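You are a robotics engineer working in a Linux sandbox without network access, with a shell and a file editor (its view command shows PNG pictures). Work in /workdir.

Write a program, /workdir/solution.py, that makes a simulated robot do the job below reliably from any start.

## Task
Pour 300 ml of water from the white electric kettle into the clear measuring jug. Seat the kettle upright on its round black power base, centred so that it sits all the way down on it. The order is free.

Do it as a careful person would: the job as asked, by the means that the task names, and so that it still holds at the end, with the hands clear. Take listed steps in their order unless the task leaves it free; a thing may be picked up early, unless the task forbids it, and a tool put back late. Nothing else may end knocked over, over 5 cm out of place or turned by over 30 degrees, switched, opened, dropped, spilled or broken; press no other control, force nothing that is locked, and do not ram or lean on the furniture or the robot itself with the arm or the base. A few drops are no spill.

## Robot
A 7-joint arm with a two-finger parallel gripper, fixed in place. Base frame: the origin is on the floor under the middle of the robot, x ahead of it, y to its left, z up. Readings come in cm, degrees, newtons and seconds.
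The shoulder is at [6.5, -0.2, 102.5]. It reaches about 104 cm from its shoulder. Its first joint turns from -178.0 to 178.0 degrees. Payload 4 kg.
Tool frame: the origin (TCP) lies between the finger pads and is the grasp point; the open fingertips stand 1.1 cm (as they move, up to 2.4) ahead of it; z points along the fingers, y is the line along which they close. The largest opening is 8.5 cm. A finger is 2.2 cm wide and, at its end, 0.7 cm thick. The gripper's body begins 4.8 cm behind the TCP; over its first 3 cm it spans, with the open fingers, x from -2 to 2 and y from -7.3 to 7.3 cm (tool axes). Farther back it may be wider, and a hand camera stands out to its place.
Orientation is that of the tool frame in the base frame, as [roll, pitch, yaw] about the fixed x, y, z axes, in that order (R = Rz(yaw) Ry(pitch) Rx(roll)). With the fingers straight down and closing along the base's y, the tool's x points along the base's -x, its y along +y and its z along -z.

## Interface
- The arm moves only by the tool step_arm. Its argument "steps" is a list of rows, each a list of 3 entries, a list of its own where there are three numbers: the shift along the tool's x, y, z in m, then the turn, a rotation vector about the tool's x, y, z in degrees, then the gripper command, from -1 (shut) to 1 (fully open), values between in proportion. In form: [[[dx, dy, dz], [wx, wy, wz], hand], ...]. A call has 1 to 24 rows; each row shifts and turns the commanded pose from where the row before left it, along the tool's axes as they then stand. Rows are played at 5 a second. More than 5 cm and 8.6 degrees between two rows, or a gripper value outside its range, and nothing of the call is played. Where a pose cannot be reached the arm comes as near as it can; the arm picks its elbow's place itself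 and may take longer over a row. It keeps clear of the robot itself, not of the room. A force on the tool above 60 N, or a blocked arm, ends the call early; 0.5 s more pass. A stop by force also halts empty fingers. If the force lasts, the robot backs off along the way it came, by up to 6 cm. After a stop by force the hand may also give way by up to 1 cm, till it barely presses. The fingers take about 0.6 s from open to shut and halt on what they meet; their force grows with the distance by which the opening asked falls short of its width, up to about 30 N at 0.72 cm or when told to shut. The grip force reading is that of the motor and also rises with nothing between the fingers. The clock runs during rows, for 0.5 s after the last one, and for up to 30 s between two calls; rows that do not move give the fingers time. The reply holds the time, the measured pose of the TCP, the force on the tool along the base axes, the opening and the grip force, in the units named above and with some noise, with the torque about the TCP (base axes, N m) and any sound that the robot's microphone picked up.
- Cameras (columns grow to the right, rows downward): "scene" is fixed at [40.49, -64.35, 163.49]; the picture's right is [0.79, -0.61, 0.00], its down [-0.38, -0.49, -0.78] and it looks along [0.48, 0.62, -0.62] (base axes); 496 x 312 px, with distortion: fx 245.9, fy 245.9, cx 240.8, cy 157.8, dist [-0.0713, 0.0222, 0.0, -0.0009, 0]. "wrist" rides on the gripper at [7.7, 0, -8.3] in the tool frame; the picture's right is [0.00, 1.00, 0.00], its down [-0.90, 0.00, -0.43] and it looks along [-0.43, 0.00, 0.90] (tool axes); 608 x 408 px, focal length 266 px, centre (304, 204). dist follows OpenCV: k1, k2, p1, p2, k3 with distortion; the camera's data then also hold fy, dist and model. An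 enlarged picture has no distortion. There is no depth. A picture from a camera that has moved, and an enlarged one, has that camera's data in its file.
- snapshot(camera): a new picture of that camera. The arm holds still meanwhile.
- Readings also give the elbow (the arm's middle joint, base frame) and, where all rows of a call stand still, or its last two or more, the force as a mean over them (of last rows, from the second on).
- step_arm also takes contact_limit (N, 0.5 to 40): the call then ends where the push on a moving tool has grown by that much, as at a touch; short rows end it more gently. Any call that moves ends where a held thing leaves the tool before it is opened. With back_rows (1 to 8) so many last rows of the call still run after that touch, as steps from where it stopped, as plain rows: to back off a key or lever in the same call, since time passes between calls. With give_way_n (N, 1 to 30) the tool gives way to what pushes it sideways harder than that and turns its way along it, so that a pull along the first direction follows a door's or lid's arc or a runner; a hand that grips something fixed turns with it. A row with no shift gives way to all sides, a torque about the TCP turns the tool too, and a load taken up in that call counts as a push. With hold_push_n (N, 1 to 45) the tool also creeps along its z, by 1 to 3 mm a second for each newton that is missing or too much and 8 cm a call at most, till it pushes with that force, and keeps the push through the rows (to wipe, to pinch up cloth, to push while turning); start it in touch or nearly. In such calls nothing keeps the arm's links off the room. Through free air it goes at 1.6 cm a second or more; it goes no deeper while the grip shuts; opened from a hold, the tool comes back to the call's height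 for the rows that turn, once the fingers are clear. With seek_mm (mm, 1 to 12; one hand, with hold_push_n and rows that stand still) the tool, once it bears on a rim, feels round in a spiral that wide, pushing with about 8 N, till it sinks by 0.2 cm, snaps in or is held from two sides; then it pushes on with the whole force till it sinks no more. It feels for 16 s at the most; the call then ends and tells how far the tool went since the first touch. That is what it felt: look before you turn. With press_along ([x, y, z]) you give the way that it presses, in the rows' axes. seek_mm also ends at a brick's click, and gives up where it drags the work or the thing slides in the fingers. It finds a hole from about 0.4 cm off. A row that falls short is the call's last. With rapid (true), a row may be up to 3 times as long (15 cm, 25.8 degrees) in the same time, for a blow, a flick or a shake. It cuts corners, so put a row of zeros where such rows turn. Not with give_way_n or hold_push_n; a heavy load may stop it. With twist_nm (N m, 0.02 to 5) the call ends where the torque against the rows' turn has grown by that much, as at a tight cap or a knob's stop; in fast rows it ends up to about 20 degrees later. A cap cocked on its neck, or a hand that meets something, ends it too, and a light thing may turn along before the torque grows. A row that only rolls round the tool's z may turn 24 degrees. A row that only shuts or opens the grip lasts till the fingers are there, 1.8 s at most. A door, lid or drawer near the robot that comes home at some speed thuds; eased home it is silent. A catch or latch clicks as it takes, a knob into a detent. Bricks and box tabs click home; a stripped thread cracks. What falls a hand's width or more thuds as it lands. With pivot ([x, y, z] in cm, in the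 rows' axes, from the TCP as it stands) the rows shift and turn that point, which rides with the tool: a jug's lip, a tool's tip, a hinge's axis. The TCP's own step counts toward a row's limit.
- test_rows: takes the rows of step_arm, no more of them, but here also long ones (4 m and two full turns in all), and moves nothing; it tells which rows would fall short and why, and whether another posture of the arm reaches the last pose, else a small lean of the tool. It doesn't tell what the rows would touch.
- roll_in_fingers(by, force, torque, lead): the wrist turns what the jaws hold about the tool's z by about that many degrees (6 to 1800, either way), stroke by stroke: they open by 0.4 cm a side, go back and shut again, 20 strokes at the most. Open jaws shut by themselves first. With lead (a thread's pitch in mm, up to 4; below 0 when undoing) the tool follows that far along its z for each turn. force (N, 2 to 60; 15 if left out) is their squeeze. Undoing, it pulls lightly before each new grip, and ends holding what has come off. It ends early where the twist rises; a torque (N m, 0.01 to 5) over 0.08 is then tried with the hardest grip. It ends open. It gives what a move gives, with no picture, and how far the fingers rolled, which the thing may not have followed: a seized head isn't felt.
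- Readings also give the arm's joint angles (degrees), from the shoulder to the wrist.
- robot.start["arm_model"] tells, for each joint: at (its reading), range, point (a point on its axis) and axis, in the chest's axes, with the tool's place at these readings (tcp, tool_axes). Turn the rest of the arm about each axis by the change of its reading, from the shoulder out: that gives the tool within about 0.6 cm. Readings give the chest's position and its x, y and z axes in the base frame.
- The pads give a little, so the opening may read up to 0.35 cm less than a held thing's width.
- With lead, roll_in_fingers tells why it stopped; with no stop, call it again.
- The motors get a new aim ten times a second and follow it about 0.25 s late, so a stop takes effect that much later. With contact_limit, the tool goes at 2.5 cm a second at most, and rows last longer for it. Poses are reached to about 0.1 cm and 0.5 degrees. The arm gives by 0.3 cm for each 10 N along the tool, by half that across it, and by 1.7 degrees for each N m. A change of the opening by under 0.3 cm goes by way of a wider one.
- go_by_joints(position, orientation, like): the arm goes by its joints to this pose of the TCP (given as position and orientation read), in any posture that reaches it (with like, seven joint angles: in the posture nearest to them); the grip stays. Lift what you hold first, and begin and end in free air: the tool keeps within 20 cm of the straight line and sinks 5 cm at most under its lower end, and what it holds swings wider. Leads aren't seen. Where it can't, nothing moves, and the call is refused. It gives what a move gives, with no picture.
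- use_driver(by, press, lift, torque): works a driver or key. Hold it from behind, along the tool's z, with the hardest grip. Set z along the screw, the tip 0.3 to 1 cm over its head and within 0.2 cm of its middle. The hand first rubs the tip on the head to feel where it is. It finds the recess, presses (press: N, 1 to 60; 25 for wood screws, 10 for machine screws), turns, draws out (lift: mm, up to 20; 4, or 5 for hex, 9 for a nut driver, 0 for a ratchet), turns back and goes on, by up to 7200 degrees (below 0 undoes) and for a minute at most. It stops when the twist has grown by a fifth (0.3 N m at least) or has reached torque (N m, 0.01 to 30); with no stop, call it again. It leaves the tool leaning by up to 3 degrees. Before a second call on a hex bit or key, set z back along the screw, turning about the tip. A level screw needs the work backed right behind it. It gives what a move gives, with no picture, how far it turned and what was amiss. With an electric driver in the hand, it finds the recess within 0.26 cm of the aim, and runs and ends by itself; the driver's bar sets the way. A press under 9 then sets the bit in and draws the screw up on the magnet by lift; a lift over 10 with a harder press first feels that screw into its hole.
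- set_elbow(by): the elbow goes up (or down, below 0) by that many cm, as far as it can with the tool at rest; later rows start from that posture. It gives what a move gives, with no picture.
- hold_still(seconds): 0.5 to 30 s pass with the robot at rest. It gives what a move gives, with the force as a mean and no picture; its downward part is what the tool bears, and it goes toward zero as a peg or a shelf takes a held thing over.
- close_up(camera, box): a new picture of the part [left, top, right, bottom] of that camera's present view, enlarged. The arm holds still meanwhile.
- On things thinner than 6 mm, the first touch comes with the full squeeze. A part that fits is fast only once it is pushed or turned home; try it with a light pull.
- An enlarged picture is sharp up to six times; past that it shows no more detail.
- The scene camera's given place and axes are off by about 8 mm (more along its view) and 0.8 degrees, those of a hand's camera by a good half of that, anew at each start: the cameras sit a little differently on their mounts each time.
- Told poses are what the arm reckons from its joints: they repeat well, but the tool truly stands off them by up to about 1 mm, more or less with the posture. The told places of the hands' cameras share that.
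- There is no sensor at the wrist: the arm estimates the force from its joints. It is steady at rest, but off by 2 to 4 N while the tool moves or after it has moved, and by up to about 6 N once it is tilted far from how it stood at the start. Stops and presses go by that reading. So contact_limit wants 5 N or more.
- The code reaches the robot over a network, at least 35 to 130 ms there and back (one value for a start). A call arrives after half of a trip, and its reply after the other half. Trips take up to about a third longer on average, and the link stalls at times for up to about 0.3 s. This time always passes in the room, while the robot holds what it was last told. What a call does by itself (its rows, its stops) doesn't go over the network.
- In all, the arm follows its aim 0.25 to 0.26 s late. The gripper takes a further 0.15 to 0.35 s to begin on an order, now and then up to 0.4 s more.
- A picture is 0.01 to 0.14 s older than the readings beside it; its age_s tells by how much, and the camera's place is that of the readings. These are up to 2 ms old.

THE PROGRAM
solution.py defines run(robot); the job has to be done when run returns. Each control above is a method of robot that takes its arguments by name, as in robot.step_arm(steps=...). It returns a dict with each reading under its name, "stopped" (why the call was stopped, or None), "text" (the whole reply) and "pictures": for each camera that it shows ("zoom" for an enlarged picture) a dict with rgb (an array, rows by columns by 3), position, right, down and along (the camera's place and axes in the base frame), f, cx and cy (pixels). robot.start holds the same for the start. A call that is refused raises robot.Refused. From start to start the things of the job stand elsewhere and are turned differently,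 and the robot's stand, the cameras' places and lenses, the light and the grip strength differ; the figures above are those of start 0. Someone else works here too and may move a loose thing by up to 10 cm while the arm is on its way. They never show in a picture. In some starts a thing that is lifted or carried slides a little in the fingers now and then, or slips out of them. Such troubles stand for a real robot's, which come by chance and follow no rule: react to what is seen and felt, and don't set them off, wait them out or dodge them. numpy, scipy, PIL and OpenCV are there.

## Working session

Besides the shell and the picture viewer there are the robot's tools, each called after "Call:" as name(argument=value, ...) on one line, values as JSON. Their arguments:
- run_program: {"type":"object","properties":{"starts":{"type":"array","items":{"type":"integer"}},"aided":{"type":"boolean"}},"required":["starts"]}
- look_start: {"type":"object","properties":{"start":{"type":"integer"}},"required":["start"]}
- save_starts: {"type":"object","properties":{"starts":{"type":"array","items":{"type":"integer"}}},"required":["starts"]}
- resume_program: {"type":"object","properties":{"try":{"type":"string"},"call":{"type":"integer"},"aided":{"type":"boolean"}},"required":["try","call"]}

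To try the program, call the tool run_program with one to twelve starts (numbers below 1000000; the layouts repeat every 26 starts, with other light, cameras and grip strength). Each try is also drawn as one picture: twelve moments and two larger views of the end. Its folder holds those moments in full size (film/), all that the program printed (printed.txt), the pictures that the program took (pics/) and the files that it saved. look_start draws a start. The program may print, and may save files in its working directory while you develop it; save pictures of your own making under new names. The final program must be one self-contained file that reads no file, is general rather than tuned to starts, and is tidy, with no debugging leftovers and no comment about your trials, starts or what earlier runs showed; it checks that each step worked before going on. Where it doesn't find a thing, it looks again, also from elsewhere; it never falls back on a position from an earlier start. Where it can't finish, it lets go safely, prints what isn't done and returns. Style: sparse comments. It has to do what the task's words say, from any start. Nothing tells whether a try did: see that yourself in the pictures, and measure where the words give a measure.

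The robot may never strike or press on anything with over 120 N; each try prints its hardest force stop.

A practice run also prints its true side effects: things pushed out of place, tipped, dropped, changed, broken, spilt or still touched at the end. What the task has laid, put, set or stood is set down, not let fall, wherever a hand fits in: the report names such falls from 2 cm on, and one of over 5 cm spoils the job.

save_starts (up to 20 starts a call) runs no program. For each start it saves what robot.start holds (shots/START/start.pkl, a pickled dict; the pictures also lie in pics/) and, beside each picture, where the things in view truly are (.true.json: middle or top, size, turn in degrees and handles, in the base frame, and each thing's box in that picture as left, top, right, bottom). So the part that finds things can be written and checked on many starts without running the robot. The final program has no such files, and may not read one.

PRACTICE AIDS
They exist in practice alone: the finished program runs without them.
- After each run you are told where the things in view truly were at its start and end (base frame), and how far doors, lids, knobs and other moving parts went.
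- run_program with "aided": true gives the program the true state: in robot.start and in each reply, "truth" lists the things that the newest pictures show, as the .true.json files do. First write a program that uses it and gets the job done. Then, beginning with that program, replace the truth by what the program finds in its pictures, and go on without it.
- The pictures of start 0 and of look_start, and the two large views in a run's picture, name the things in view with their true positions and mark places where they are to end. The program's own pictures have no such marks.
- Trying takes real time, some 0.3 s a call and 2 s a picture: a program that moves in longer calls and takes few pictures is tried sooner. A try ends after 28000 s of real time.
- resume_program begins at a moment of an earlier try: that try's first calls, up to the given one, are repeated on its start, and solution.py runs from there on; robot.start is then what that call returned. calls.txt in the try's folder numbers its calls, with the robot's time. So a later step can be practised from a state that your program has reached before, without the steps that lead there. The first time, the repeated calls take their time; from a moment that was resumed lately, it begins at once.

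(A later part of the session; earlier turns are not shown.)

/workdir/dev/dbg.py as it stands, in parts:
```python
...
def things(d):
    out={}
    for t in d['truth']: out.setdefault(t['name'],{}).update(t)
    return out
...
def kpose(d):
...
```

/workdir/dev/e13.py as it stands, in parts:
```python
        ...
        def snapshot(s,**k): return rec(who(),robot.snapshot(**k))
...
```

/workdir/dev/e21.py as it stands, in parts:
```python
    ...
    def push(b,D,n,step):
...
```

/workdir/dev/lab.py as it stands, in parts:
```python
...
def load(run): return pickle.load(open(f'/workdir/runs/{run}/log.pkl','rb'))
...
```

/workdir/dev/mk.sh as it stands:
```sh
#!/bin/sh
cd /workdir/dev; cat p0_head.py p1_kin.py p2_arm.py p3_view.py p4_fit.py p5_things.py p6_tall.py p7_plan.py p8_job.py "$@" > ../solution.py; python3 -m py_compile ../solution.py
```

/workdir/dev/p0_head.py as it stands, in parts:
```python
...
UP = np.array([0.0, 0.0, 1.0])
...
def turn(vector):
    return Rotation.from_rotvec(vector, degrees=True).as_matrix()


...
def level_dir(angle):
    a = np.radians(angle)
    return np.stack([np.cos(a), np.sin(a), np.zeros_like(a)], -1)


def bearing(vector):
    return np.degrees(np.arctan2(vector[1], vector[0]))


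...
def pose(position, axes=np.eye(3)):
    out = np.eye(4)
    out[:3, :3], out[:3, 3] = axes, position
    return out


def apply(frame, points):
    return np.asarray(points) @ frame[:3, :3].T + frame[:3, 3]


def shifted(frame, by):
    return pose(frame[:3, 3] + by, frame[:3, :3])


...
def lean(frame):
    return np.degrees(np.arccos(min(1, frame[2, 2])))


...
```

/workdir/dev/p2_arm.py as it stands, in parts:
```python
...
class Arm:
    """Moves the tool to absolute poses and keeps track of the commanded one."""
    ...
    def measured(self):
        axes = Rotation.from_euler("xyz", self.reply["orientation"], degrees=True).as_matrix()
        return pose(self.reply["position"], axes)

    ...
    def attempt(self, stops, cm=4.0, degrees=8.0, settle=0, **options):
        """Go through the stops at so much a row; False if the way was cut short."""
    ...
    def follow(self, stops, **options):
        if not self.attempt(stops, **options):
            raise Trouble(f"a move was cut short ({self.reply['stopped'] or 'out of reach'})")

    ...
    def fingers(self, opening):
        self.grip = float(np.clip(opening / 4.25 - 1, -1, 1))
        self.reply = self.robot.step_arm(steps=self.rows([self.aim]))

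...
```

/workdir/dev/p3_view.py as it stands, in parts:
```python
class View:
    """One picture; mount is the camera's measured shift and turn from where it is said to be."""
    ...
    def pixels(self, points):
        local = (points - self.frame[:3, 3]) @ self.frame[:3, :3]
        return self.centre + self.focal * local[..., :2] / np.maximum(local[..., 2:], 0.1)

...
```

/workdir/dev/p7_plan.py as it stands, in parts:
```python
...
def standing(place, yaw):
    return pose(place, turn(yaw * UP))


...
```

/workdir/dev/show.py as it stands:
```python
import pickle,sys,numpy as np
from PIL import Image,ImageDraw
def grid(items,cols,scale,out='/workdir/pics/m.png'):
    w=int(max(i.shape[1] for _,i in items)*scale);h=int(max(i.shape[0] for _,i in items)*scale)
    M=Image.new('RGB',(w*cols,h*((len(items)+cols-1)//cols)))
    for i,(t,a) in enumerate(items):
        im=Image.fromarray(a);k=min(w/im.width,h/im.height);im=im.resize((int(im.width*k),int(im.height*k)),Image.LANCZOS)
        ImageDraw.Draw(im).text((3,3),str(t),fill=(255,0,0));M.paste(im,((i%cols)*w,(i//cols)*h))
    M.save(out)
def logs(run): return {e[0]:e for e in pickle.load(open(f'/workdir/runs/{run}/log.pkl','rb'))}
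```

Call:
run_program(starts=[1060,72,98,1059,1052,1061], aided=true)

```text
start 1060: the program ran to its end; ended at 226 s after 171 calls; force stops 0; side effects: none; picture: runs/050_start1060/film.png
truly, at the start (base frame, cm): electric kettle middle [37.0, 25.9, 97.8], turned 175.0 degrees; measuring jug middle [40.2, -3.9, 95.2], turned -174.0 degrees; kettle base top [87.1, 8.5, 90.6], turned 125.0 degrees; kettle lid middle [39.8, 25.6, 107.9], turned to -0.0 degrees (shut 0.0, open 82.0); dish cloth middle [45.9, -16.3, 89.4], its own corners [[43.8, -12.6, 88.1], [40.0, -18.3, 88.1], [53.1, -23.5, 88.1], [55.4, -4.8, 88.1]], 30% lying open; kitchen scale tare button middle [61.6, -9.0, 89.9], slid to -0.0 (shut 0.0, open 0.2)
truly, at the end (base frame, cm): electric kettle middle [85.6, 6.9, 100.1], turned -128.0 degrees; measuring jug middle [40.2, -3.9, 95.2], turned -174.0 degrees; kettle lid middle [87.2, 9.8, 110.0], turned to -0.0 degrees (shut 0.0, open 82.0); lunch box lid middle [102.1, 10.0, 115.0], turned to -0.0 degrees (shut 0.0, open 105.0); lunch box middle [102.4, 10.0, 110.4], turned -93.0 degrees; lid middle [89.0, -9.0, 104.7], turned -90.0 degrees; kettle switch middle [76.5, 10.4, 92.2], turned to 0.0 degrees (shut 0.0, open 14.0); kettle base plug middle [96.9, 3.0, 97.5], turned -89.0 degrees; cereal bowl middle [102.4, -12.0, 111.7], turned -90.0 degrees; teacup middle [102.4, 31.0, 111.4], turned -60.0 degrees; kettle base middle [88.0, 9.3, 89.5], turned 132.0 degrees; glass storage jar middle [89.0, -9.0, 96.2], turned -90.0 degrees; kitchen scale middle [70.2, -3.4, 88.9], turned -89.0 degrees; teapot lid middle [74.4, -22.5, 100.9], turned 0.0 degrees; kitchen scale tare button middle [61.6, -9.0, 89.9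], slid to -0.0 (shut 0.0, open 0.2); dial middle [102.4, -27.0, 113.1], turned to 0.0 degrees (shut 0.0, open 355.0)
truly, parts that move: kettle lid turns from 0 (shut) to 82 (open) degrees: -0 at the start, -0 to -0 on the way, -0 at the end; kitchen scale tare button slides from 0 (shut) to 2 (open) mm: -0 at the start, -0 to -0 on the way, -0 at the end; kettle switch turns from 0 (shut) to 14 (open) degrees: -0 at the start, -0 to -0 on the way, 0 at the end; lunch box lid turns from 0 (shut) to 105 (open) degrees: -0 at the start, -0 to -0 on the way, -0 at the end; dial turns from 0 (shut) to 355 (open) degrees: 0 at the start, 0 to 0 on the way, 0 at the end; top drawer slides from 0 (shut) to 475 (open) mm: 0 at the start, 0 to 0 on the way, 0 at the end
seat 1 True K [87.6  8.8 90.2] lean 3.6 to 96 yaw -128 B [88.0, 9.3, 90.0] [88.0, 9.3, 89.5] 3 rel [-0.4 -0.5  0.7] estB [87.1  8.4 90.8] 6.6
Done: the jug holds about 321 ml and the kettle is seated on its base.

start 72: the program ran to its end; ended at 346 s after 250 calls; force stops 2, the hardest at 66 N; side effects: none; picture: runs/050_start72/film.png
truly, at the start (base frame, cm): electric kettle middle [37.0, 25.9, 97.8], turned 175.0 degrees; measuring jug middle [40.2, -3.9, 95.2], turned -174.0 degrees; kettle base top [87.1, 8.5, 90.6], turned 125.0 degrees; kettle lid middle [39.8, 25.6, 107.9], turned to -0.0 degrees (shut 0.0, open 82.0); kettle switch middle [35.4, 35.7, 90.2], turned to -0.0 degrees (shut 0.0, open 14.0); teaspoon middle [56.0, 39.5, 88.7], turned -82.0 degrees
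truly, at the end (base frame, cm): electric kettle middle [86.9, 6.5, 100.6], turned -111.0 degrees; measuring jug middle [40.2, -3.9, 95.2], turned -174.0 degrees; kettle lid middle [88.1, 10.2, 110.4], turned to -0.0 degrees (shut 0.0, open 82.0); lunch box lid middle [102.2, 10.0, 115.0], turned to -0.0 degrees (shut 0.0, open 105.0); lid middle [89.0, -9.0, 104.7], turned -90.0 degrees; lunch box middle [102.5, 10.0, 110.4], turned -93.0 degrees; cereal bowl middle [102.4, -12.0, 111.7], turned -90.0 degrees; kettle switch middle [77.0, 6.7, 93.1], turned to -0.0 degrees (shut 0.0, open 14.0); glass storage jar middle [89.0, -9.0, 96.2], turned -90.0 degrees; teacup middle [102.4, 31.0, 111.4], turned -60.0 degrees; kettle base middle [88.3, 10.8, 89.5], turned 121.0 degrees; kitchen scale middle [70.1, -3.4, 88.9], turned -89.0 degrees; teapot lid middle [74.4, -22.5, 100.9], turned 0.0 degrees; dial middle [102.4, -27.0, 113.1], turned to 0.0 degrees (shut 0.0, open 355.0); kitchen timer middle [102.4, -27.0, 110.0], turned -90.0 degrees; teapot middle [74.0, -22.5, 93.9], turned 0.0 degrees
truly, parts that move: kettle lid turns from 0 (shut) to 82 (open) degrees: -0 at the start, -0 to -0 on the way, -0 at the end; kettle switch turns from 0 (shut) to 14 (open) degrees: -0 at the start, -0 to -0 on the way, -0 at the end; lunch box lid turns from 0 (shut) to 105 (open) degrees: -0 at the start, -0 to -0 on the way, -0 at the end; kitchen scale tare button slides from 0 (shut) to 2 (open) mm: -0 at the start, -0 to -0 on the way, -0 at the end; dial turns from 0 (shut) to 355 (open) degrees: 0 at the start, 0 to 0 on the way, 0 at the end; top drawer slides from 0 (shut) to 475 (open) mm: 0 at the start, 0 to 0 on the way, 0 at the end
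seat 1 False K [88.6 10.5 90.6] lean 4.2 to 90 yaw -114 B [87.3, 9.4, 90.5] [87.2, 9.3, 90.0] 6 rel [1.4 1.2 0.6] estB [89.3  7.8 91. ] 10.8
seat 2 False K [89.   9.7 91.1] lean 2.1 to 135 yaw -116 B [87.4, 9.6, 90.4] [87.4, 9.5, 89.9] 6 rel [1.6 0.2 1.2] estB [90.4  8.6 90.4] 9.7
seat 3 False K [87.9  8.3 90.6] lean 6.4 to 84 yaw -111 B [88.3, 10.9, 90.0] [88.3, 10.8, 89.5] 2 rel [-0.4 -2.5  1.1] estB [93.3  8.7 88.7] 7.3
Starting over: the kettle is not where it was set down.
Not done: the kettle is not seated on its base.

start 98: the program ran to its end; ended at 305 s after 232 calls; force stops 0; side effects: none; picture: runs/050_start98/film.png
truly, at the start (base frame, cm): electric kettle middle [37.0, 25.9, 97.8], turned 175.0 degrees; measuring jug middle [40.2, -3.9, 95.2], turned -174.0 degrees; kettle base top [87.1, 8.5, 90.6], turned 125.0 degrees; kettle lid middle [39.8, 25.6, 107.9], turned to -0.0 degrees (shut 0.0, open 82.0); kettle switch middle [35.4, 35.7, 90.2], turned to -0.0 degrees (shut 0.0, open 14.0); teaspoon middle [56.0, 39.5, 88.7], turned -82.0 degrees
truly, at the end (base frame, cm): electric kettle middle [86.0, 5.6, 100.9], turned -130.0 degrees; measuring jug middle [40.2, -3.9, 95.2], turned -174.0 degrees; kettle lid middle [88.5, 8.2, 110.6], turned to -0.0 degrees (shut 0.0, open 82.0); lid middle [89.0, -9.0, 104.7], turned -90.0 degrees; lunch box lid middle [102.1, 10.0, 115.0], turned to -0.0 degrees (shut 0.0, open 105.0); kettle switch middle [76.5, 9.5, 93.7], turned to -0.0 degrees (shut 0.0, open 14.0); lunch box middle [102.4, 10.0, 110.4], turned -93.0 degrees; cereal bowl middle [102.4, -12.0, 111.7], turned -90.0 degrees; glass storage jar middle [89.0, -9.0, 96.2], turned -90.0 degrees; kitchen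 scale middle [70.2, -3.5, 88.9], turned -89.0 degrees; teapot lid middle [74.4, -22.5, 100.9], turned 0.0 degrees; kettle base middle [87.9, 7.9, 89.9], turned 129.0 degrees; kitchen scale tare button middle [61.7, -9.1, 89.9], slid to -0.0 (shut 0.0, open 0.2); teacup middle [102.4, 31.0, 111.4], turned -60.0 degrees; teapot middle [74.0, -22.5, 93.9], turned 0.0 degrees; dial middle [102.4, -27.0, 113.1], turned to 0.0 degrees (shut 0.0, open 355.0)
truly, parts that move: kettle lid turns from 0 (shut) to 82 (open) degrees: -0 at the start, -0 to -0 on the way, -0 at the end; kettle switch turns from 0 (shut) to 14 (open) degrees: -0 at the start, -0 to -0 on the way, -0 at the end; lunch box lid turns from 0 (shut) to 105 (open) degrees: -0 at the start, -0 to -0 on the way, -0 at the end; kitchen scale tare button slides from 0 (shut) to 2 (open) mm: -0 at the start, -0 to -0 on the way, -0 at the end; top drawer slides from 0 (shut) to 475 (open) mm: 0 at the start, 0 to 0 on the way, 0 at the end; dial turns from 0 (shut) to 355 (open) degrees: 0 at the start, 0 to 0 on the way, 0 at the end
seat 1 False K [87.5  7.9 90.8] lean 6.4 to 52 yaw -129 B [87.3, 8.6, 90.5] [87.2, 8.5, 90.0] 7 rel [ 0.3 -0.6  0.8] estB [87.1  8.5 90.7] 6.8
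seat 2 False K [86.7  7.3 91. ] lean 8.2 to 37 yaw -130 B [87.8, 8.3, 90.4] [87.7, 8.3, 89.9] 6 rel [-1.  -1.   1.1] estB [86.5  8.5 90.8] 4.1
seat 3 False K [87.3  7.5 90.8] lean 5.0 to 38 yaw -130 B [88.0, 7.9, 90.5] [87.9, 7.9, 89.9] 6 rel [-0.6 -0.4  0.9] estB [86.6  8.3 90.8] 2.8
Not done: the kettle is not seated on its base.

start 1059: the program ran to its end; ended at 328 s after 246 calls; force stops 0; side effects: none; picture: runs/050_start1059/film.png
truly, at the start (base frame, cm): electric kettle middle [34.4, 22.4, 97.8], turned -90.0 degrees; measuring jug middle [31.8, -7.5, 95.2], turned 162.0 degrees; kettle base top [82.7, 0.8, 90.0], turned -114.0 degrees; kettle lid middle [34.5, 25.2, 107.9], turned to -0.0 degrees (shut 0.0, open 82.0); kettle switch middle [24.7, 20.0, 90.2], turned to -0.0 degrees (shut 0.0, open 14.0); teaspoon middle [51.0, 29.5, 88.7], turned -82.0 degrees
truly, at the end (base frame, cm): electric kettle middle [80.8, -2.3, 100.0], turned -118.0 degrees; measuring jug middle [31.8, -7.5, 95.2], turned 162.0 degrees; kettle lid middle [81.4, 0.5, 110.1], turned to -0.0 degrees (shut 0.0, open 82.0); lid middle [84.0, -19.0, 104.7], turned -90.0 degrees; lunch box lid middle [97.1, 0.0, 115.0], turned to -0.0 degrees (shut 0.0, open 105.0); lunch box middle [97.4, 0.0, 110.4], turned -93.0 degrees; kettle switch middle [71.7, -0.2, 91.7], turned to -0.0 degrees (shut 0.0, open 14.0); kettle base plug middle [91.9, -7.0, 97.5], turned -90.0 degrees; cereal bowl middle [97.4, -22.0, 111.7], turned -90.0 degrees; glass storage jar middle [84.0, -19.0, 96.2], turned -90.0 degrees; kitchen scale middle [65.9, -12.8, 88.9], turned -88.0 degrees; kettle base middle [83.2, 0.2, 89.5], turned -115.0 degrees; teapot lid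 middle [69.4, -32.5, 100.9], turned 0.0 degrees; teacup middle [97.4, 21.0, 111.4], turned -60.0 degrees; kettle base cord middle [89.9, -5.0, 90.0]; teapot middle [69.0, -32.5, 93.9], turned 0.0 degrees
truly, parts that move: kettle lid turns from 0 (shut) to 82 (open) degrees: -0 at the start, -0 to -0 on the way, -0 at the end; kettle switch turns from 0 (shut) to 14 (open) degrees: -0 at the start, -0 to -0 on the way, -0 at the end; lunch box lid turns from 0 (shut) to 105 (open) degrees: -0 at the start, -0 to -0 on the way, -0 at the end; kitchen scale tare button slides from 0 (shut) to 2 (open) mm: -0 at the start, -0 to -0 on the way, -0 at the end; top drawer slides from 0 (shut) to 475 (open) mm: 0 at the start, 0 to 0 on the way, 0 at the end; second drawer slides from 0 (shut) to 475 (open) mm: 0 at the start, 0 to 0 on the way, 0 at the end
seat 1 False K [83.3  0.7 91. ] lean 9.4 to 176 yaw -114 B [82.7, 0.7, 90.0] [82.8, 0.7, 89.5] 3 rel [0.5 0.  1.5] estB [82.5  1.  90.3] 2.4
seat 2 False K [83.   0.5 90.8] lean 8.5 to 167 yaw -115 B [83.1, 0.6, 90.0] [83.1, 0.6, 89.5] 3 rel [-0.1 -0.1  1.3] estB [82.5  0.8 90.3] 2.1
seat 3 False K [83.   0.2 90.3] lean 4.6 to 154 yaw -118 B [83.2, 0.2, 90.0] [83.2, 0.2, 89.5] 3 rel [-0.2 -0.   0.8] estB [82.6  0.6 90.3] 2.4
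Not done: the kettle is not seated on its base.

start 1052: the program ran to its end; ended at 291 s after 215 calls; force stops 0; side effects: none; picture: runs/050_start1052/film.png
truly, at the start (base frame, cm): electric kettle middle [41.2, 44.7, 97.8], turned 12.0 degrees; measuring jug middle [45.4, 1.5, 95.2], turned 72.0 degrees; kettle base top [90.2, 13.2, 91.0], turned -83.0 degrees; kettle lid middle [38.4, 44.1, 107.9], turned to -0.0 degrees (shut 0.0, open 82.0)
truly, at the end (base frame, cm): electric kettle middle [88.1, 10.5, 99.7], turned -120.0 degrees; measuring jug middle [45.4, 1.5, 95.2], turned 72.0 degrees; kettle lid middle [89.1, 13.1, 109.8], turned to -0.0 degrees (shut 0.0, open 82.0); lunch box lid middle [107.1, 10.0, 115.0], turned to -0.0 degrees (shut 0.0, open 105.0); lid middle [94.0, -9.0, 104.7], turned -90.0 degrees; lunch box middle [107.4, 10.0, 110.4], turned -93.0 degrees; kettle switch middle [78.8, 13.0, 91.7], turned to 0.0 degrees (shut 0.0, open 14.0); kettle base plug middle [101.9, 3.0, 97.5], turned -90.0 degrees; kitchen scale middle [76.1, -2.8, 88.9], turned -89.0 degrees; kettle base middle [90.5, 12.7, 89.5], turned -94.0 degrees; cereal bowl middle [107.4, -12.0, 111.7], turned -90.0 degrees; glass storage jar middle [94.0, -9.0, 96.2], turned -90.0 degrees; teacup middle [107.4, 31.0, 111.4], turned -60.0 degrees; teapot lid middle [79.4, -22.5, 100.9], turned 0.0 degrees; kettle base cord middle [100.6, 6.3, 89.5]; teapot middle [79.0, -22.5, 93.9], turned 0.0 degrees
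truly, parts that move: kettle lid turns from 0 (shut) to 82 (open) degrees: -0 at the start, -0 to -0 on the way, -0 at the end; lunch box lid turns from 0 (shut) to 105 (open) degrees: -0 at the start, -0 to -0 on the way, -0 at the end; kitchen scale tare button slides from 0 (shut) to 2 (open) mm: -0 at the start, -0 to -0 on the way, -0 at the end; dial turns from 0 (shut) to 355 (open) degrees: 0 at the start, 0 to 0 on the way, 0 at the end; kettle switch turns from 0 (shut) to 14 (open) degrees: -0 at the start, -0 to -0 on the way, 0 at the end; top drawer slides from 0 (shut) to 475 (open) mm: 0 at the start, 0 to 0 on the way, 0 at the end
seat 1 False K [89.8 13.4 90.7] lean 8.7 to 176 yaw -117 B [90.2, 13.1, 90.8] [90.3, 13.1, 90.3] 9 rel [-0.5  0.3  0.4] estB [90.  13.3 91.3] 9.5
seat 2 True K [90.  13.  89.9] lean 2.5 to 150 yaw -120 B [90.4, 12.7, 90.0] [90.5, 12.7, 89.5] 3 rel [-0.5  0.3  0.4] estB [89.6 13.1 91.4] 9.0
Done: the jug holds about 296 ml and the kettle is seated on its base.

start 1061: the program ran to its end; ended at 227 s after 153 calls; force stops 0; side effects: none; picture: runs/050_start1061/film.png
truly, at the start (base frame, cm): electric kettle middle [27.9, 34.6, 97.8], turned 93.0 degrees; measuring jug middle [30.2, 7.1, 95.2], turned 112.0 degrees; kettle base top [74.0, 20.0, 89.7], turned -90.0 degrees; kettle lid middle [28.0, 31.8, 107.9], turned to -0.0 degrees (shut 0.0, open 82.0); kettle switch middle [37.5, 37.5, 90.2], turned to -0.0 degrees (shut 0.0, open 14.0); teaspoon middle [51.0, 39.5, 88.7], turned -82.0 degrees
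truly, at the end (base frame, cm): electric kettle middle [72.5, 17.2, 99.4], turned -117.0 degrees; measuring jug middle [30.2, 7.1, 95.2], turned 112.0 degrees; kettle lid middle [73.9, 19.6, 109.5], turned to -0.0 degrees (shut 0.0, open 82.0); kettle switch middle [62.8, 19.5, 91.8], turned to 0.0 degrees (shut 0.0, open 14.0); lunch box lid middle [97.1, 10.0, 115.0], turned to -0.0 degrees (shut 0.0, open 105.0); kettle base middle [74.0, 20.0, 89.1], turned -90.0 degrees; lid middle [84.0, -9.0, 104.7], turned -90.0 degrees; lunch box middle [97.4, 10.0, 110.4], turned -93.0 degrees; tumbler middle [64.2, 40.5, 95.0], turned -90.0 degrees; kitchen scale middle [66.5, -2.5, 88.9], turned -90.0 degrees; teacup middle [97.4, 31.0, 111.4], turned -60.0 degrees; kettle base plug middle [91.9, 3.0, 97.5], turned -90.0 degrees; kitchen scale tare button middle [57.9, -8.0, 89.9], slid to -0.0 (shut 0.0, open 0.2); kettle base cord middle [87.7, 8.2, 89.3]; teaspoon middle [51.0, 39.5, 88.7], turned -82.0 degrees; glass storage jar middle [84.0, -9.0, 96.2], turned -90.0 degrees
truly, parts that move: kettle lid turns from 0 (shut) to 82 (open) degrees: -0 at the start, -0 to -0 on the way, -0 at the end; kettle switch turns from 0 (shut) to 14 (open) degrees: -0 at the start, -0 to -0 on the way, 0 at the end; kitchen scale tare button slides from 0 (shut) to 2 (open) mm: -0 at the start, -0 to -0 on the way, -0 at the end; top drawer slides from 0 (shut) to 475 (open) mm: 0 at the start, 0 to 0 on the way, 0 at the end; lunch box lid turns from 0 (shut) to 105 (open) degrees: -0 at the start, -0 to -0 on the way, -0 at the end
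seat 1 True K [74.  20.  89.6] lean 0.2 to -57 yaw -118 B [74.0, 20.0, 89.7] [74.0, 20.0, 89.1] 0 rel [-0.   0.   0.5] estB [74.2 20.  89.7] 0.0
Done: the jug holds about 298 ml and the kettle is seated on its base.
```

```bash
cd /workdir/dev; python3 sm.py 050; echo; grep -vE "joints|sight" ../runs/050_start1060/notes.txt | sed -n '/droop/,$p' | cut -c1-150; echo; grep -vE "joints|sight|water|read" ../runs/050_start72/notes.txt | cut -c1-220
```

```text
72(L20); #13 survey 0.98 0.67 4.37; #19 inspect 3 0.65 87.40 8.66 90.97 10.82 27.29; 65.0:-(0.37@1.25); #32 droop 1.06; 75.0:75 80.0:198 82.5:267; #37 sight False 0.50 0.22; 83.5:301; #38 base 0.53 2.10; #39 base 0.56 0.05; #40 down 2.40 -4.13 7.80; seated 0.88 -0.70 2.73 -0.21 4.21 | r 0 0 0 s -0.0 0.0 0.1; #49 base 0.57 1.31; #50 base 0.52 0.45; seated 0.86 -1.30 1.10 0.76 2.30 | r 0 0 0 s -0.0 0.1 0.1; #60 base 0.59 2.99; #61 base 0.55 1.16; #62 STOP step_arm stopped in row 1: the force on the tool passed its [ 87. 1. 102.] [ 15. 57. 2. 85. -44. -62. -71.] [-6. -1. -4.] []; #62 STOP step_arm stopped in row 6: the force on the tool passed its [ 87. 1. 102.] [ 17. 58. 2. 83. -47. -63. -69.] [-7. -2. -0.] []; #62 down 0.00 -4.37 -0.20; seated 0.29 -2.32 -1.03 2.84 3.48 | r 0 4 -16 s -0.4 3.1 0.9; 
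98(L20); #13 survey 0.96 0.68 2.14; #19 inspect 3 0.83 87.09 8.47 90.74 6.83 48.00; #32 droop 0.05; 80.0:169 83.0:253 84.6:297~; seated 0.88 0.42 -0.63 0.38 6.27 | r 0 0 0 s 0.1 0.1 0.3; #48 base 0.64 1.12; #49 down 0.00 -11.50 1.90; seated 0.87 0.40 -1.31 0.36 7.73 | r 0 0 0 s -0.0 0.2 0.2; seated 0.82 0.95 -1.05 0.20 5.12 | r 0 0 0 s 0.0 0.3 0.1; 
1052(L12); #7R; #13 survey 0.97 0.90 10.79; #19 inspect 3 0.88 90.09 13.44 91.29 9.45 175.65; #27 see 0.66 0.83 | r 0 0 4 s 0.0 -0.9 -0.0; #32 droop 0.39; 75.0:84~ 80.0:196~ 82.7:266~ 83.7:296~; seated 0.87 0.06 0.12 -0.30 9.51 | r 1 0 0 s -0.1 0.2 0.3; #48 base 0.80 0.84; #49 down 2.70 -8.03 4.70; seated 0.84 0.57 -0.09 -1.14 3.30 | r 1 0 0 s -0.1 0.2 0.4; 
1059(L19); #13 survey 0.95 0.87 3.26; #19 inspect 3 0.93 82.89 1.00 90.32 2.38 72.04; #32 droop -0.58; 75.0:80~ 80.0:200~ 82.4:269~ 83.3:293~; #38 base 0.70 0.71; seated 0.89 0.83 -0.22 0.83 9.97 | r 1 0 0 s -0.1 0.1 0.2; #49 down 1.20 -4.53 7.40; seated 0.87 0.56 -0.30 0.69 9.12 | r 1 0 0 s -0.1 0.1 0.2; #59 down 1.20 -6.78 4.70; seated 0.86 0.53 -0.36 0.17 5.47 | r 1 0 0 s -0.1 0.1 0.2; 
1060(L20); #13 survey 0.97 0.65 2.72; #19 inspect 3 0.83 87.13 8.48 90.83 6.59 43.49; #32 droop -1.03; 75.0:82 80.0:200 82.4:267 83.4:266~ 84.5:321; seated 0.88 0.57 0.21 -0.40 3.89 | r 0 0 0 s 0.1 0.2 0.2; 
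1061(L21); plan 6.58 0.00 -70.00; #26 droop 0.29; 80.0:142~ 83.0:224~ 84.4:266~ 85.4:298~; seated 0.86 0.13 -0.09 0.09 1.09 | r 1 0 0 s -0.0 0.4 0.2; 

129 #32 droop -1.03
138 #33 water 0.05 2.12 -0.87
138 #33 read 70.00 None 0.74
148 #34 water 0.92 1.64 -0.27
148 #34 read 75.00 82.39 0.76
158 #35 water 0.89 3.20 -0.21
158 #35 read 80.00 200.23 0.76
168 #36 water 0.88 4.05 -0.24
168 #36 read 82.44 267.10 0.76
178 #37 water 0.79 4.04 -0.33
178 #37 read 83.44 265.91 0.76
189 #38 water 0.87 4.73 -0.21
189 #38 read 84.49 321.05 0.76
201 #39 base 0.61 0.18
207 #40 held 0.93 0.63 | r -2 0 -2 s 0.2 0.2 0.3
207 #40 slip -0.39 -0.48 -0.00
218 #40 down 0.60 -8.78 1.70
226 #45 seated 0.88 0.57 0.21 -0.40 3.89 | r 0 0 0 s 0.1 0.2 0.2

32 #13 survey 0.98 0.67 4.37
44 #19 inspect 3 0.65 87.40 8.66 90.97 10.82 27.29
44 #19 places 1.71 1.17 1.11
52 #21 jug 2.50 1.71 0.78 0.86 0.00
52 #22 align 0 -0.94 0.01 -0.38 0.37 0.53 -0.65
52 #22 plan 4.56 4.00 70.00
65 #23 see 0.91 0.09 | r 0 0 0 s 0.1 -0.0 -0.0
67 #24 see 0.97 0.05 | r 0 0 0 s 0.1 -0.1 -0.0
81 #25 see 0.94 0.33 | r 0 0 0 s -0.2 -0.2 0.0
96 #26 see 0.90 0.17 | r 0 0 0 s -0.0 -0.1 0.0
98 #27 see 0.89 0.14 | r 0 0 1 s -0.0 -0.2 0.0
107 #28 held 0.93 0.35 | r 0 1 0 s -0.2 -0.1 0.2
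119 #29 held 0.93 0.35 | r -1 1 0 s -0.2 -0.1 0.2
134 #32 held 0.85 0.80 | r 0 0 2 s 0.1 -0.5 0.3
134 #32 droop 1.06
212 #38 base 0.53 2.10
215 #39 base 0.56 0.05
220 #40 held 0.90 0.41 | r -1 0 -2 s 0.0 0.1 0.2
220 #40 slip -0.10 -0.25 -0.00
243 #40 down 2.40 -4.13 7.80
253 #45 seated 0.88 -0.70 2.73 -0.21 4.21 | r 0 0 0 s -0.0 0.0 0.1
255 #46 see 0.81 0.06 | r 0 0 0 s -0.0 -0.0 0.1
258 #47 see 0.83 0.31 | r 0 0 -1 s -0.0 0.3 0.1
266 #48 held 0.86 0.49 | r 0 1 -2 s -0.2 0.4 0.3
274 #49 base 0.57 1.31
276 #50 base 0.52 0.45
282 #51 held 0.88 0.46 | r 0 1 -1 s -0.0 0.1 0.2
282 #51 slip -0.04 -0.08 -0.00
293 #51 down 0.60 -10.22 1.80
302 #56 seated 0.86 -1.30 1.10 0.76 2.30 | r 0 0 0 s -0.0 0.1 0.1
305 #57 see 0.83 0.18 | r 0 0 0 s -0.1 -0.0 0.1
307 #58 see 0.88 0.45 | r 0 0 2 s -0.0 -0.5 0.1
316 #59 held 0.80 0.47 | r 0 1 -1 s -0.2 0.2 0.3
323 #60 base 0.59 2.99
326 #61 base 0.55 1.16
331 #62 held 0.98 0.62 | r 1 1 -4 s -0.2 1.1 0.3
331 #62 slip -0.24 -0.21 -0.00
335 #62 STOP step_arm stopped in row 1: the force on the tool passed its [ 87.   1. 102.] [ 15.  57.   2.  85. -44. -62. -71.] [-6. -1. -4.] []
338 #62 STOP step_arm stopped in row 6: the force on the tool passed its [ 87.   1. 102.] [ 17.  58.   2.  83. -47. -63. -69.] [-7. -2. -0.] []
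338 #62 down 0.00 -4.37 -0.20
346 #66 seated 0.29 -2.32 -1.03 2.84 3.48 | r 0 4 -16 s -0.4 3.1 0.9
```

```bash
cd /workdir/dev; cat p3_view.py; cat t63.py
```

```text
class View:
    """One picture; mount is the camera's measured shift and turn from where it is said to be."""

    def __init__(self, picture, wrist=True, mount=np.zeros(6), holding=False):
        self.wrist, self.holding = wrist, holding
        self.focal = picture["f"]
        self.centre = np.array([picture["cx"], picture["cy"]]) - 0.5
        self.lens = np.c_[self.focal * np.eye(3, 2), np.r_[self.centre, 1]]
        self.distortion = np.array(picture.get("dist", np.zeros(5)), float)
        self.rgb = picture["rgb"]
        if self.distortion.any():
            self.rgb = cv2.undistort(self.rgb, self.lens, self.distortion)
        self.gray = cv2.cvtColor(self.rgb.astype(np.float32), cv2.COLOR_RGB2GRAY)
        axes = turn(turn_of(np.array([picture[name] for name in ("right", "down", "along")]).T))
        self.frame = nudged(pose(picture["position"], axes), mount)

    def pixels(self, points):
        local = (points - self.frame[:3, 3]) @ self.frame[:3, :3]
        return self.centre + self.focal * local[..., :2] / np.maximum(local[..., 2:], 0.1)

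    def shows(self, pixels):
        """Inside the picture and not behind the fingers or the kettle on them."""
        across, down = np.moveaxis((pixels - self.centre) / self.focal, -1, 0)
        inside = ((pixels > 2) & (pixels < np.array(self.gray.shape[::-1]) - 3)).all(-1)
        if self.holding:
            return inside & (down < -0.1)
        free = (down < 0.1 + 0.5 * np.maximum(0, np.abs(across) - 0.55)) | (np.abs(across) < 0.28)
        return inside & free if self.wrist else inside

    def box(self, points):
        """The part of the camera's own, distorted picture that holds the points."""
        local = apply(np.linalg.inv(self.frame), points)
        pixels = cv2.projectPoints(local, np.zeros(3), np.zeros(3), self.lens, self.distortion)[0][:, 0]
        size = np.array(self.gray.shape[::-1])
        low = np.clip(pixels.min(0), 0, size - 40)
        return [int(x) for x in np.r_[low, np.clip(pixels.max(0), low + 40, size)]]

    def sample(self, image, pixels):
        return cv2.remap(image, pixels.astype(np.float32), None, cv2.INTER_LINEAR, borderMode=cv2.BORDER_REPLICATE)


CELL = 0.4
GRID = np.stack(np.meshgrid(np.arange(5, 110, CELL), np.arange(-80, 80, CELL)), -1)


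def ring_votes(views, radius, height, dark):
    """For each cell of GRID, how well the views show a level circle round it."""
    reach = int(radius / CELL) + 3
    offsets = CELL * (np.arange(-reach, reach + 1) + 1j * np.arange(-reach, reach + 1)[:, None])
    band = np.exp(-((np.abs(offsets) - radius) / CELL) ** 2).astype(np.float32)
    band /= band.sum()
    kernel = band * np.exp(1j * np.angle(offsets) * (1 if dark else 2))
    points = np.dstack([GRID, np.full(GRID.shape[:2], height)])
    field, count = 0, 0
    for view in views:
        pixels = view.pixels(points)
        seen = view.shows(pixels)
        flat = cv2.GaussianBlur(view.sample(cv2.GaussianBlur(view.gray, (0, 0), 0.6), pixels), (0, 0), 0.6)
        rows, columns = np.gradient(flat)
        slope = columns + 1j * rows
        slope /= np.hypot(np.abs(slope), 0.3 * flat + 3 if dark else 1.5)
        field, count = field + seen * (slope if dark else slope ** 2), count + seen
    votes = sum(cv2.filter2D(part(field), -1, part(kernel)) for part in (np.real, np.imag))
    return votes / (cv2.filter2D(count.astype(np.float32), -1, band) + 1.5)
exec(open('lab.py').read()); import sys
it=[]
for d in sorted(sum((glob.glob(f'../runs/{r}_*') for r in sys.argv[1:]),[])):
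    Z=[p for p in pics(d[8:],'zoom') if np.allclose(p['position'],pics(d[8:],'scene')[0]['position'],atol=.1)]
    im=Z[-1]['rgb']; h,w=im.shape[:2]; im=im[h//3:,w//2-150:w//2+150]
    lo,hi=np.percentile(im,[2,99]); it.append((d[12:],(np.clip((im-lo)/(hi-lo),0,1)**1.3*255).astype(np.uint8)))
grid(it,6 if len(it)<13 else 7,.85 if len(it)<13 else .72)
```

```bash
cd /workdir/dev; cat > t67.py <<'E'
exec(open('lab.py').read()); import sys
L=load('050_start72'); J=pickle.load(open('/workdir/runs/050_start72/job.pkl','rb')); it=[]
for i,e in enumerate(L):
    if 'Zinspect' in e[0]:
        it.append((str(i),(255*(e[1]['rgb']/255.)**.6).astype(np.uint8)))
for i,e in enumerate(L):
    if 'find_base' in e[0]:
        v=View(e[1],True,J['wrist_mount'],True); c=v.pixels(np.array([87.2,8.5,90.]))
        x,y=int(c[0]),int(c[1]); im=e[1]['rgb'][max(0,y-65):max(0,y-65)+130,max(0,x-100):max(0,x-100)+200]
        it.append((str(i),cv2.resize((255*(im/255.)**.6).astype(np.uint8),None,fx=3,fy=3,interpolation=cv2.INTER_CUBIC)))
grid(it,3,.85)
E
python3 t67.py
```

```text
(no output)
```

View /workdir/pics/m.png

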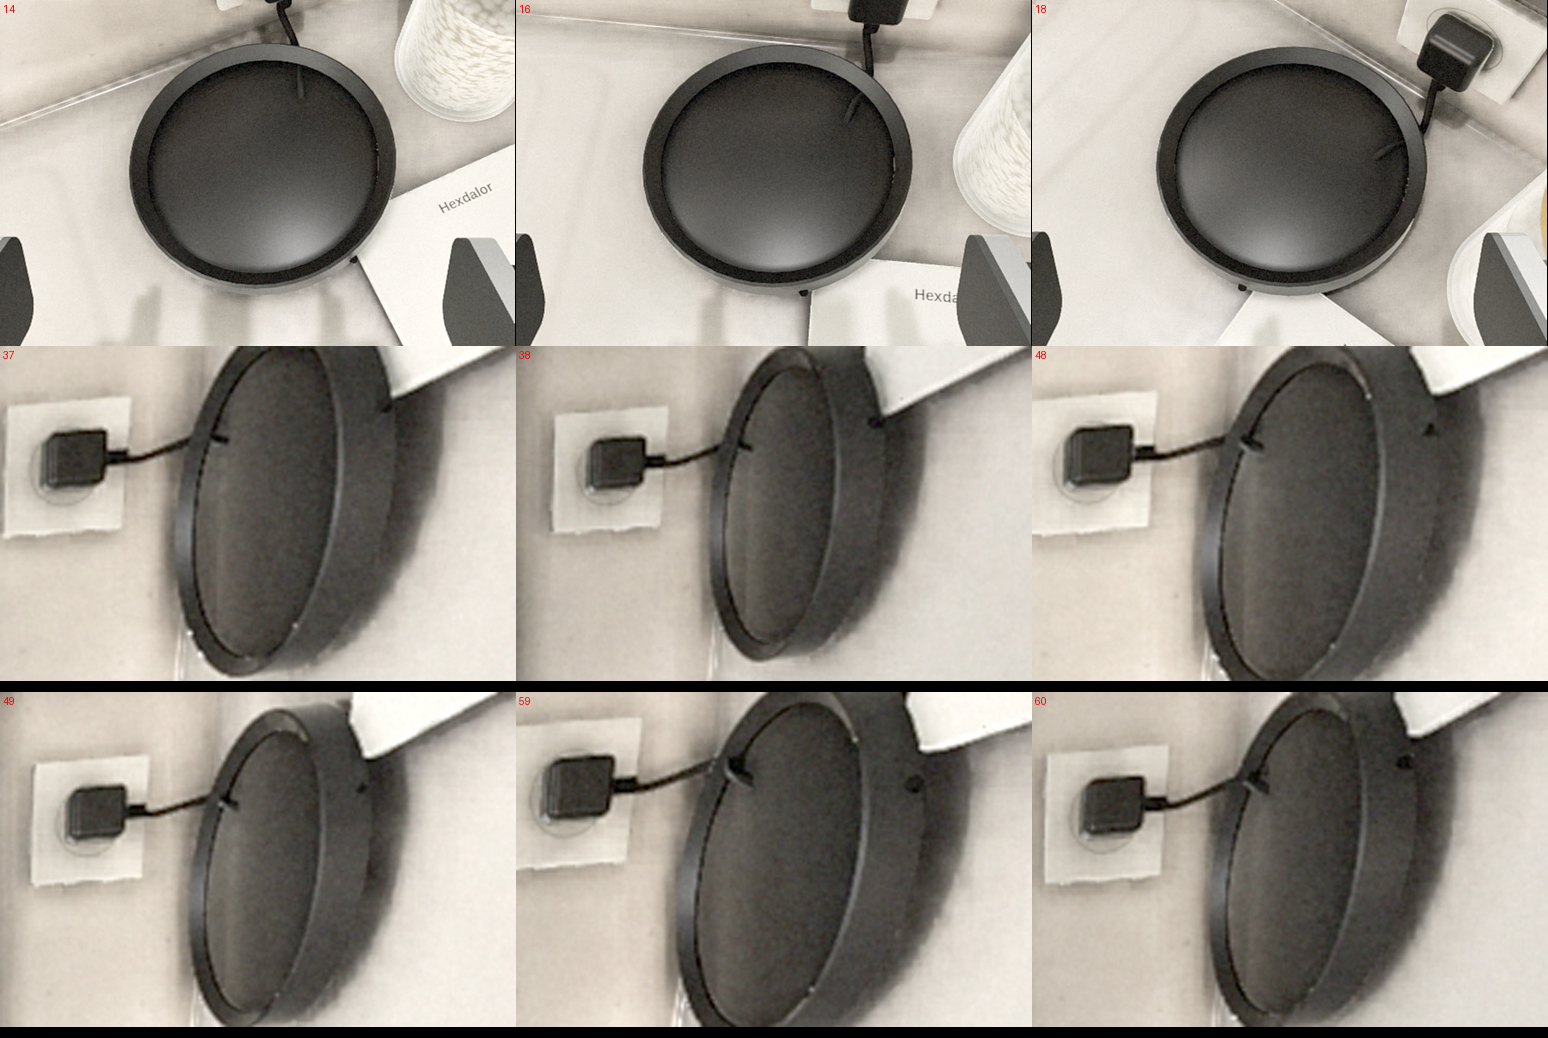

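```bash
cd /workdir/runs; for s in 1059 98 1052; do echo $s; grep -E "seated" 050_start$s/notes.txt | head -1; t=$(grep -E "seated" 050_start$s/notes.txt | head -1 | cut -d' ' -f1); head -2 050_start$s/calls.txt; grep -nE " ($t|$((t-1))|$((t+1)))\.[0-9]+ ?s?" 050_start$s/calls.txt | cut -c1-120; done
```

```text
1059
228 #44 seated 0.89 0.83 -0.22 0.83 9.97 | r 1 0 0 s -0.1 0.1 0.2
1 1.3 s step_arm
2 1.3 s test_rows
164:164 228.2 s step_arm
165:165 228.3 s snapshot
166:166 229.2 s step_arm
167:167 229.3 s test_rows
98
221 #44 seated 0.88 0.42 -0.63 0.38 6.27 | r 0 0 0 s 0.1 0.1 0.3
1 1.2 s step_arm
2 1.3 s test_rows
164:164 220.7 s step_arm
165:165 220.8 s snapshot
166:166 221.7 s step_arm
167:167 221.7 s test_rows
168:168 222.5 s step_arm
169:169 222.6 s snapshot
1052
234 #44 seated 0.87 0.06 0.12 -0.30 9.51 | r 1 0 0 s -0.1 0.2 0.3
1 1.3 s step_arm
2 1.4 s test_rows
164:164 233.7 s step_arm
165:165 233.7 s snapshot
166:166 234.7 s step_arm
167:167 234.7 s test_rows
168:168 235.5 s step_arm
169:169 235.6 s snapshot
```

```bash
cd /workdir/dev; cat > e23.py <<'E'

def note(*a,**k): pass
def run(robot):
    q=robot.start['pictures']['wrist']['position']
    lay=min((12,19,20),key=lambda n:np.linalg.norm(np.array(things(pickle.load(open(f'/workdir/shots/{n}/start.pkl','rb'))).get('kettle base',{}).get('top',{12:[90.2,13.2,91],19:[82.7,.8,90],20:[87.1,8.5,90.6]}[n]))[:2]-kpose(robot.start)[:2,3]))
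    st=dict(robot.start); st.update({k:v for k,v in pickle.load(open(f'/workdir/shots/{lay}/start.pkl','rb')).items() if k not in st})
    class R:
        start=st
        def __getattr__(s,k): return getattr(robot,k)
    A=Arm(R()); A.grip=0.0; out=[]
    def see(tag):
        f=robot.hold_still(seconds=.5)['mean force']; t={}
        for cam in ('wrist','scene'):
            r=robot.snapshot(camera=cam); out.append((tag,r['pictures'][cam]))
            for k,v in things(r).items(): t.setdefault(k,{}).update(v)
        T=kpose({'truth':list(t.values())}); b=t.get('kettle base',{})
        print(tag,np.round(f),np.round(A.aim[2,3],1),'K',np.round(T[:3,3],1),'lean %.1f to %.0f'%(lean(T),bearing(T[:3,2])),'B',b.get('top'),b.get('tilt'),'rel',np.round(T[:3,3]-b.get('top',0),1))
        return T
    K=see('start'); A.fingers(0)
    for force,wig in ((25,0),(42,0),(42,0.5)):
        top=apply(K,[1.8,0,21]); U=standing(top,bearing(K[:3,0]))
        P=U@pose([0,-1.5,2.0],turn([-90-40,0,0]))
        A.follow([shifted(P,8*UP),shifted(P,2.5*UP)],cm=2); f0=A.push()
        A.attempt([shifted(P,-2*UP)],cm=.4,contact_limit=8); see('touch')
        down=(-UP@A.aim[:3,:3]).tolist()
        A.attempt([A.aim],settle=12,hold_push_n=force,press_along=down); A.aim=A.measured(); see('press')
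        if wig:
            c=A.aim; A.attempt([shifted(c,wig*level_dir(float(a))) for a in range(0,721,45)]+[c],hold_push_n=force,press_along=down); A.aim=A.measured(); see('wig')
        A.attempt([shifted(A.aim,5*UP)],cm=.6); robot.hold_still(seconds=2); K=see('up')
    pickle.dump(out,open('z.pkl','wb'))
E
./mk.sh dbg.py e23.py && echo ok
```

```text
ok
```

Call:
resume_program(try="050_start1059", call=165, aided=true)

```text
start 1059: the program crashed; ended at 228 s after 0 calls; force stops 0; side effects: none; picture: runs/051_start1059/film.png
truly, at the start (base frame, cm): electric kettle middle [34.4, 22.4, 97.8], turned -90.0 degrees; measuring jug middle [31.8, -7.5, 95.2], turned 162.0 degrees; kettle base top [82.7, 0.8, 90.0], turned -114.0 degrees; kettle lid middle [34.5, 25.2, 107.9], turned to -0.0 degrees (shut 0.0, open 82.0); kettle switch middle [24.7, 20.0, 90.2], turned to -0.0 degrees (shut 0.0, open 14.0); teaspoon middle [51.0, 29.5, 88.7], turned -82.0 degrees
truly, at the end (base frame, cm): electric kettle middle [80.4, -2.0, 100.5], turned -114.0 degrees; measuring jug middle [31.8, -7.5, 95.2], turned 162.0 degrees; kettle lid middle [79.9, 0.7, 110.6], turned to -0.0 degrees (shut 0.0, open 82.0); lunch box lid middle [97.1, 0.0, 115.0], turned to -0.0 degrees (shut 0.0, open 105.0); lid middle [84.0, -19.0, 104.7], turned -90.0 degrees; lunch box middle [97.4, 0.0, 110.4], turned -93.0 degrees; kettle switch middle [72.0, -0.3, 91.3], turned to -0.0 degrees (shut 0.0, open 14.0); kettle base plug middle [91.9, -7.0, 97.5], turned -90.0 degrees; cereal bowl middle [97.4, -22.0, 111.7], turned -90.0 degrees; glass storage jar middle [84.0, -19.0, 96.2], turned -90.0 degrees; kettle base middle [82.8, 0.7, 89.5],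 turned -115.0 degrees; teacup middle [97.4, 21.0, 111.4], turned -60.0 degrees; kitchen scale middle [65.9, -12.8, 88.9], turned -88.0 degrees; kettle base cord middle [89.5, -4.5, 90.2]; teapot lid middle [69.4, -32.5, 100.9], turned 0.0 degrees; teapot middle [69.0, -32.5, 93.9], turned 0.0 degrees
truly, parts that move: kettle lid turns from 0 (shut) to 82 (open) degrees: -0 at the start, -0 to -0 on the way, -0 at the end; kettle switch turns from 0 (shut) to 14 (open) degrees: -0 at the start, -0 to -0 on the way, -0 at the end; lunch box lid turns from 0 (shut) to 105 (open) degrees: -0 at the start, -0 to -0 on the way, -0 at the end; kitchen scale tare button slides from 0 (shut) to 2 (open) mm: -0 at the start, -0 to -0 on the way, -0 at the end; top drawer slides from 0 (shut) to 475 (open) mm: 0 at the start, 0 to 0 on the way, 0 at the end; second drawer slides from 0 (shut) to 475 (open) mm: 0 at the start, 0 to 0 on the way, 0 at the end
Traceback (most recent call last):
  File "solution.py", line 1125, in run
    lay=min((12,19,20),key=lambda n:np.linalg.norm(np.array(things(pickle.load(open(f'/workdir/shots/{n}/start.pkl','rb'))).get('kettle base',{}).get('top',{12:[90.2,13.2,91],19:[82.7,.8,90],20:[87.1,8.5,90.6]}[n]))[:2]-kpose(robot.start)[:2,3]))
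  File "solution.py", line 1125, in <lambda>
    lay=min((12,19,20),key=lambda n:np.linalg.norm(np.array(things(pickle.load(open(f'/workdir/shots/{n}/start.pkl','rb'))).get('kettle base',{}).get('top',{12:[90.2,13.2,91],19:[82.7,.8,90],20:[87.1,8.5,90.6]}[n]))[:2]-kpose(robot.start)[:2,3]))
                                                            ~~~~~~^^^^^^^^^^^^^^^^^^^^^^^^^^^^^^^^^^^^^^^^^^^^^^^^^^^^^^^^^
  File "solution.py", line 1092, in things
    for t in d['truth']: out.setdefault(t['name'],{}).update(t)
             ~^^^^^^^^^
KeyError: 'truth'
```

Call:
resume_program(try="050_start98", call=165, aided=true)

```text
start 98: the program crashed; ended at 221 s after 0 calls; force stops 0; side effects: none; picture: runs/052_start98/film.png
truly, at the start (base frame, cm): electric kettle middle [37.0, 25.9, 97.8], turned 175.0 degrees; measuring jug middle [40.2, -3.9, 95.2], turned -174.0 degrees; kettle base top [87.1, 8.5, 90.6], turned 125.0 degrees; kettle lid middle [39.8, 25.6, 107.9], turned to -0.0 degrees (shut 0.0, open 82.0); kettle switch middle [35.4, 35.7, 90.2], turned to -0.0 degrees (shut 0.0, open 14.0); teaspoon middle [56.0, 39.5, 88.7], turned -82.0 degrees
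truly, at the end (base frame, cm): electric kettle middle [86.2, 6.4, 100.9], turned -128.0 degrees; measuring jug middle [40.2, -3.9, 95.2], turned -174.0 degrees; kettle lid middle [88.6, 9.4, 110.6], turned to -0.0 degrees (shut 0.0, open 82.0); lunch box lid middle [102.1, 10.0, 115.0], turned to -0.0 degrees (shut 0.0, open 105.0); lunch box middle [102.4, 10.0, 110.4], turned -93.0 degrees; lid middle [89.0, -9.0, 104.7], turned -90.0 degrees; kettle switch middle [76.6, 9.8, 93.6], turned to -0.0 degrees (shut 0.0, open 14.0); kettle base plug middle [96.9, 3.0, 97.5], turned -89.0 degrees; cereal bowl middle [102.4, -12.0, 111.7], turned -90.0 degrees; teacup middle [102.4, 31.0, 111.4], turned -60.0 degrees; kettle base middle [87.2, 8.5, 90.0], turned 127.0 degrees; glass storage jar middle [89.0, -9.0, 96.2], turned -90.0 degrees; kitchen scale middle [70.2, -3.4, 88.9], turned -89.0 degrees; teapot lid middle [74.4, -22.5, 100.9], turned 0.0 degrees; kitchen scale tare button middle [61.6, -9.0, 89.9], slid to -0.0 (shut 0.0, open 0.2); dial middle [102.4, -27.0, 113.1], turned to 0.0 degrees (shut 0.0, open 355.0)
truly, parts that move: kettle lid turns from 0 (shut) to 82 (open) degrees: -0 at the start, -0 to -0 on the way, -0 at the end; kettle switch turns from 0 (shut) to 14 (open) degrees: -0 at the start, -0 to -0 on the way, -0 at the end; lunch box lid turns from 0 (shut) to 105 (open) degrees: -0 at the start, -0 to -0 on the way, -0 at the end; kitchen scale tare button slides from 0 (shut) to 2 (open) mm: -0 at the start, -0 to -0 on the way, -0 at the end; top drawer slides from 0 (shut) to 475 (open) mm: 0 at the start, 0 to 0 on the way, 0 at the end; second drawer slides from 0 (shut) to 475 (open) mm: 0 at the start, 0 to 0 on the way, 0 at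 the end; dial turns from 0 (shut) to 355 (open) degrees: 0 at the start, 0 to 0 on the way, 0 at the end
Traceback (most recent call last):
  File "solution.py", line 1125, in run
    lay=min((12,19,20),key=lambda n:np.linalg.norm(np.array(things(pickle.load(open(f'/workdir/shots/{n}/start.pkl','rb'))).get('kettle base',{}).get('top',{12:[90.2,13.2,91],19:[82.7,.8,90],20:[87.1,8.5,90.6]}[n]))[:2]-kpose(robot.start)[:2,3]))
  File "solution.py", line 1125, in <lambda>
    lay=min((12,19,20),key=lambda n:np.linalg.norm(np.array(things(pickle.load(open(f'/workdir/shots/{n}/start.pkl','rb'))).get('kettle base',{}).get('top',{12:[90.2,13.2,91],19:[82.7,.8,90],20:[87.1,8.5,90.6]}[n]))[:2]-kpose(robot.start)[:2,3]))
                                                            ~~~~~~^^^^^^^^^^^^^^^^^^^^^^^^^^^^^^^^^^^^^^^^^^^^^^^^^^^^^^^^^
  File "solution.py", line 1092, in things
    for t in d['truth']: out.setdefault(t['name'],{}).update(t)
             ~^^^^^^^^^
KeyError: 'truth'
```

```bash
cd /workdir/dev; python3 - <<'E'
s=open('e23.py').read().split('\n')
i=[n for n,l in enumerate(s) if l.startswith('    lay=')][0]
s[i]="    lay=19 if robot.start['position'][1]<-9 or kpose(robot.start) is not None and kpose(robot.start)[1,3]<4 else 20"
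open('e23.py','w').write('\n'.join(s))
import pickle
for n in (19,20):
    d=pickle.load(open(f'/workdir/shots/{n}/start.pkl','rb')); print(n,list(d),d['chest position'])
E
./mk.sh dbg.py e23.py; uptime; nproc; ls -l --time-style=full-iso ../runs/051_start1059/printed.txt ../runs/052_start98/printed.txt ../runs/050_start1061/printed.txt e23.py; python3 -c "
import json;print(json.load(open('/workdir/runs/050_start1059/pics/165_wrist.json'))['position'],json.load(open('/workdir/runs/050_start98/pics/165_wrist.json'))['position'])"
```

```text
19 ['stopped', 'text', 't', 'position', 'orientation', 'force', 'torque', 'width', 'grasp_force', 'joint angles', 'elbow', 'chest position', 'chest axes', 'pictures', 'arm_model'] [-0.01, -0.01, 102.47]
20 ['stopped', 'text', 't', 'position', 'orientation', 'force', 'torque', 'width', 'grasp_force', 'joint angles', 'elbow', 'chest position', 'chest axes', 'pictures', 'arm_model'] [-0.0, 0.01, 102.48]
 09:32:03 up 19:46,  0 users,  load average: 0.10, 0.03, 0.01
2
-rw-r--r-- 1 agent agent  216 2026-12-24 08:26:28.302094142 +0000 ../runs/050_start1061/printed.txt
-rw-r--r-- 1 agent agent 1104 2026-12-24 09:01:43.062171435 +0000 ../runs/051_start1059/printed.txt
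-rw-r--r-- 1 agent agent 1104 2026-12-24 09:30:27.326234456 +0000 ../runs/052_start98/printed.txt
-rw-r--r-- 1 agent agent 1810 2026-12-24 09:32:03.063151627 +0000 e23.pyTraceback (most recent call last):
  File "<string>", line 2, in <module>
    import json;print(json.load(open('/workdir/runs/050_start1059/pics/165_wrist.json'))['position'],json.load(open('/workdir/runs/050_start98/pics/165_wrist.json'))['position'])
                                ~~~~^^^^^^^^^^^^^^^^^^^^^^^^^^^^^^^^^^^^^^^^^^^^^^^^^^^
FileNotFoundError: [Errno 2] No such file or directory: '/workdir/runs/050_start1059/pics/165_wrist.json'
```

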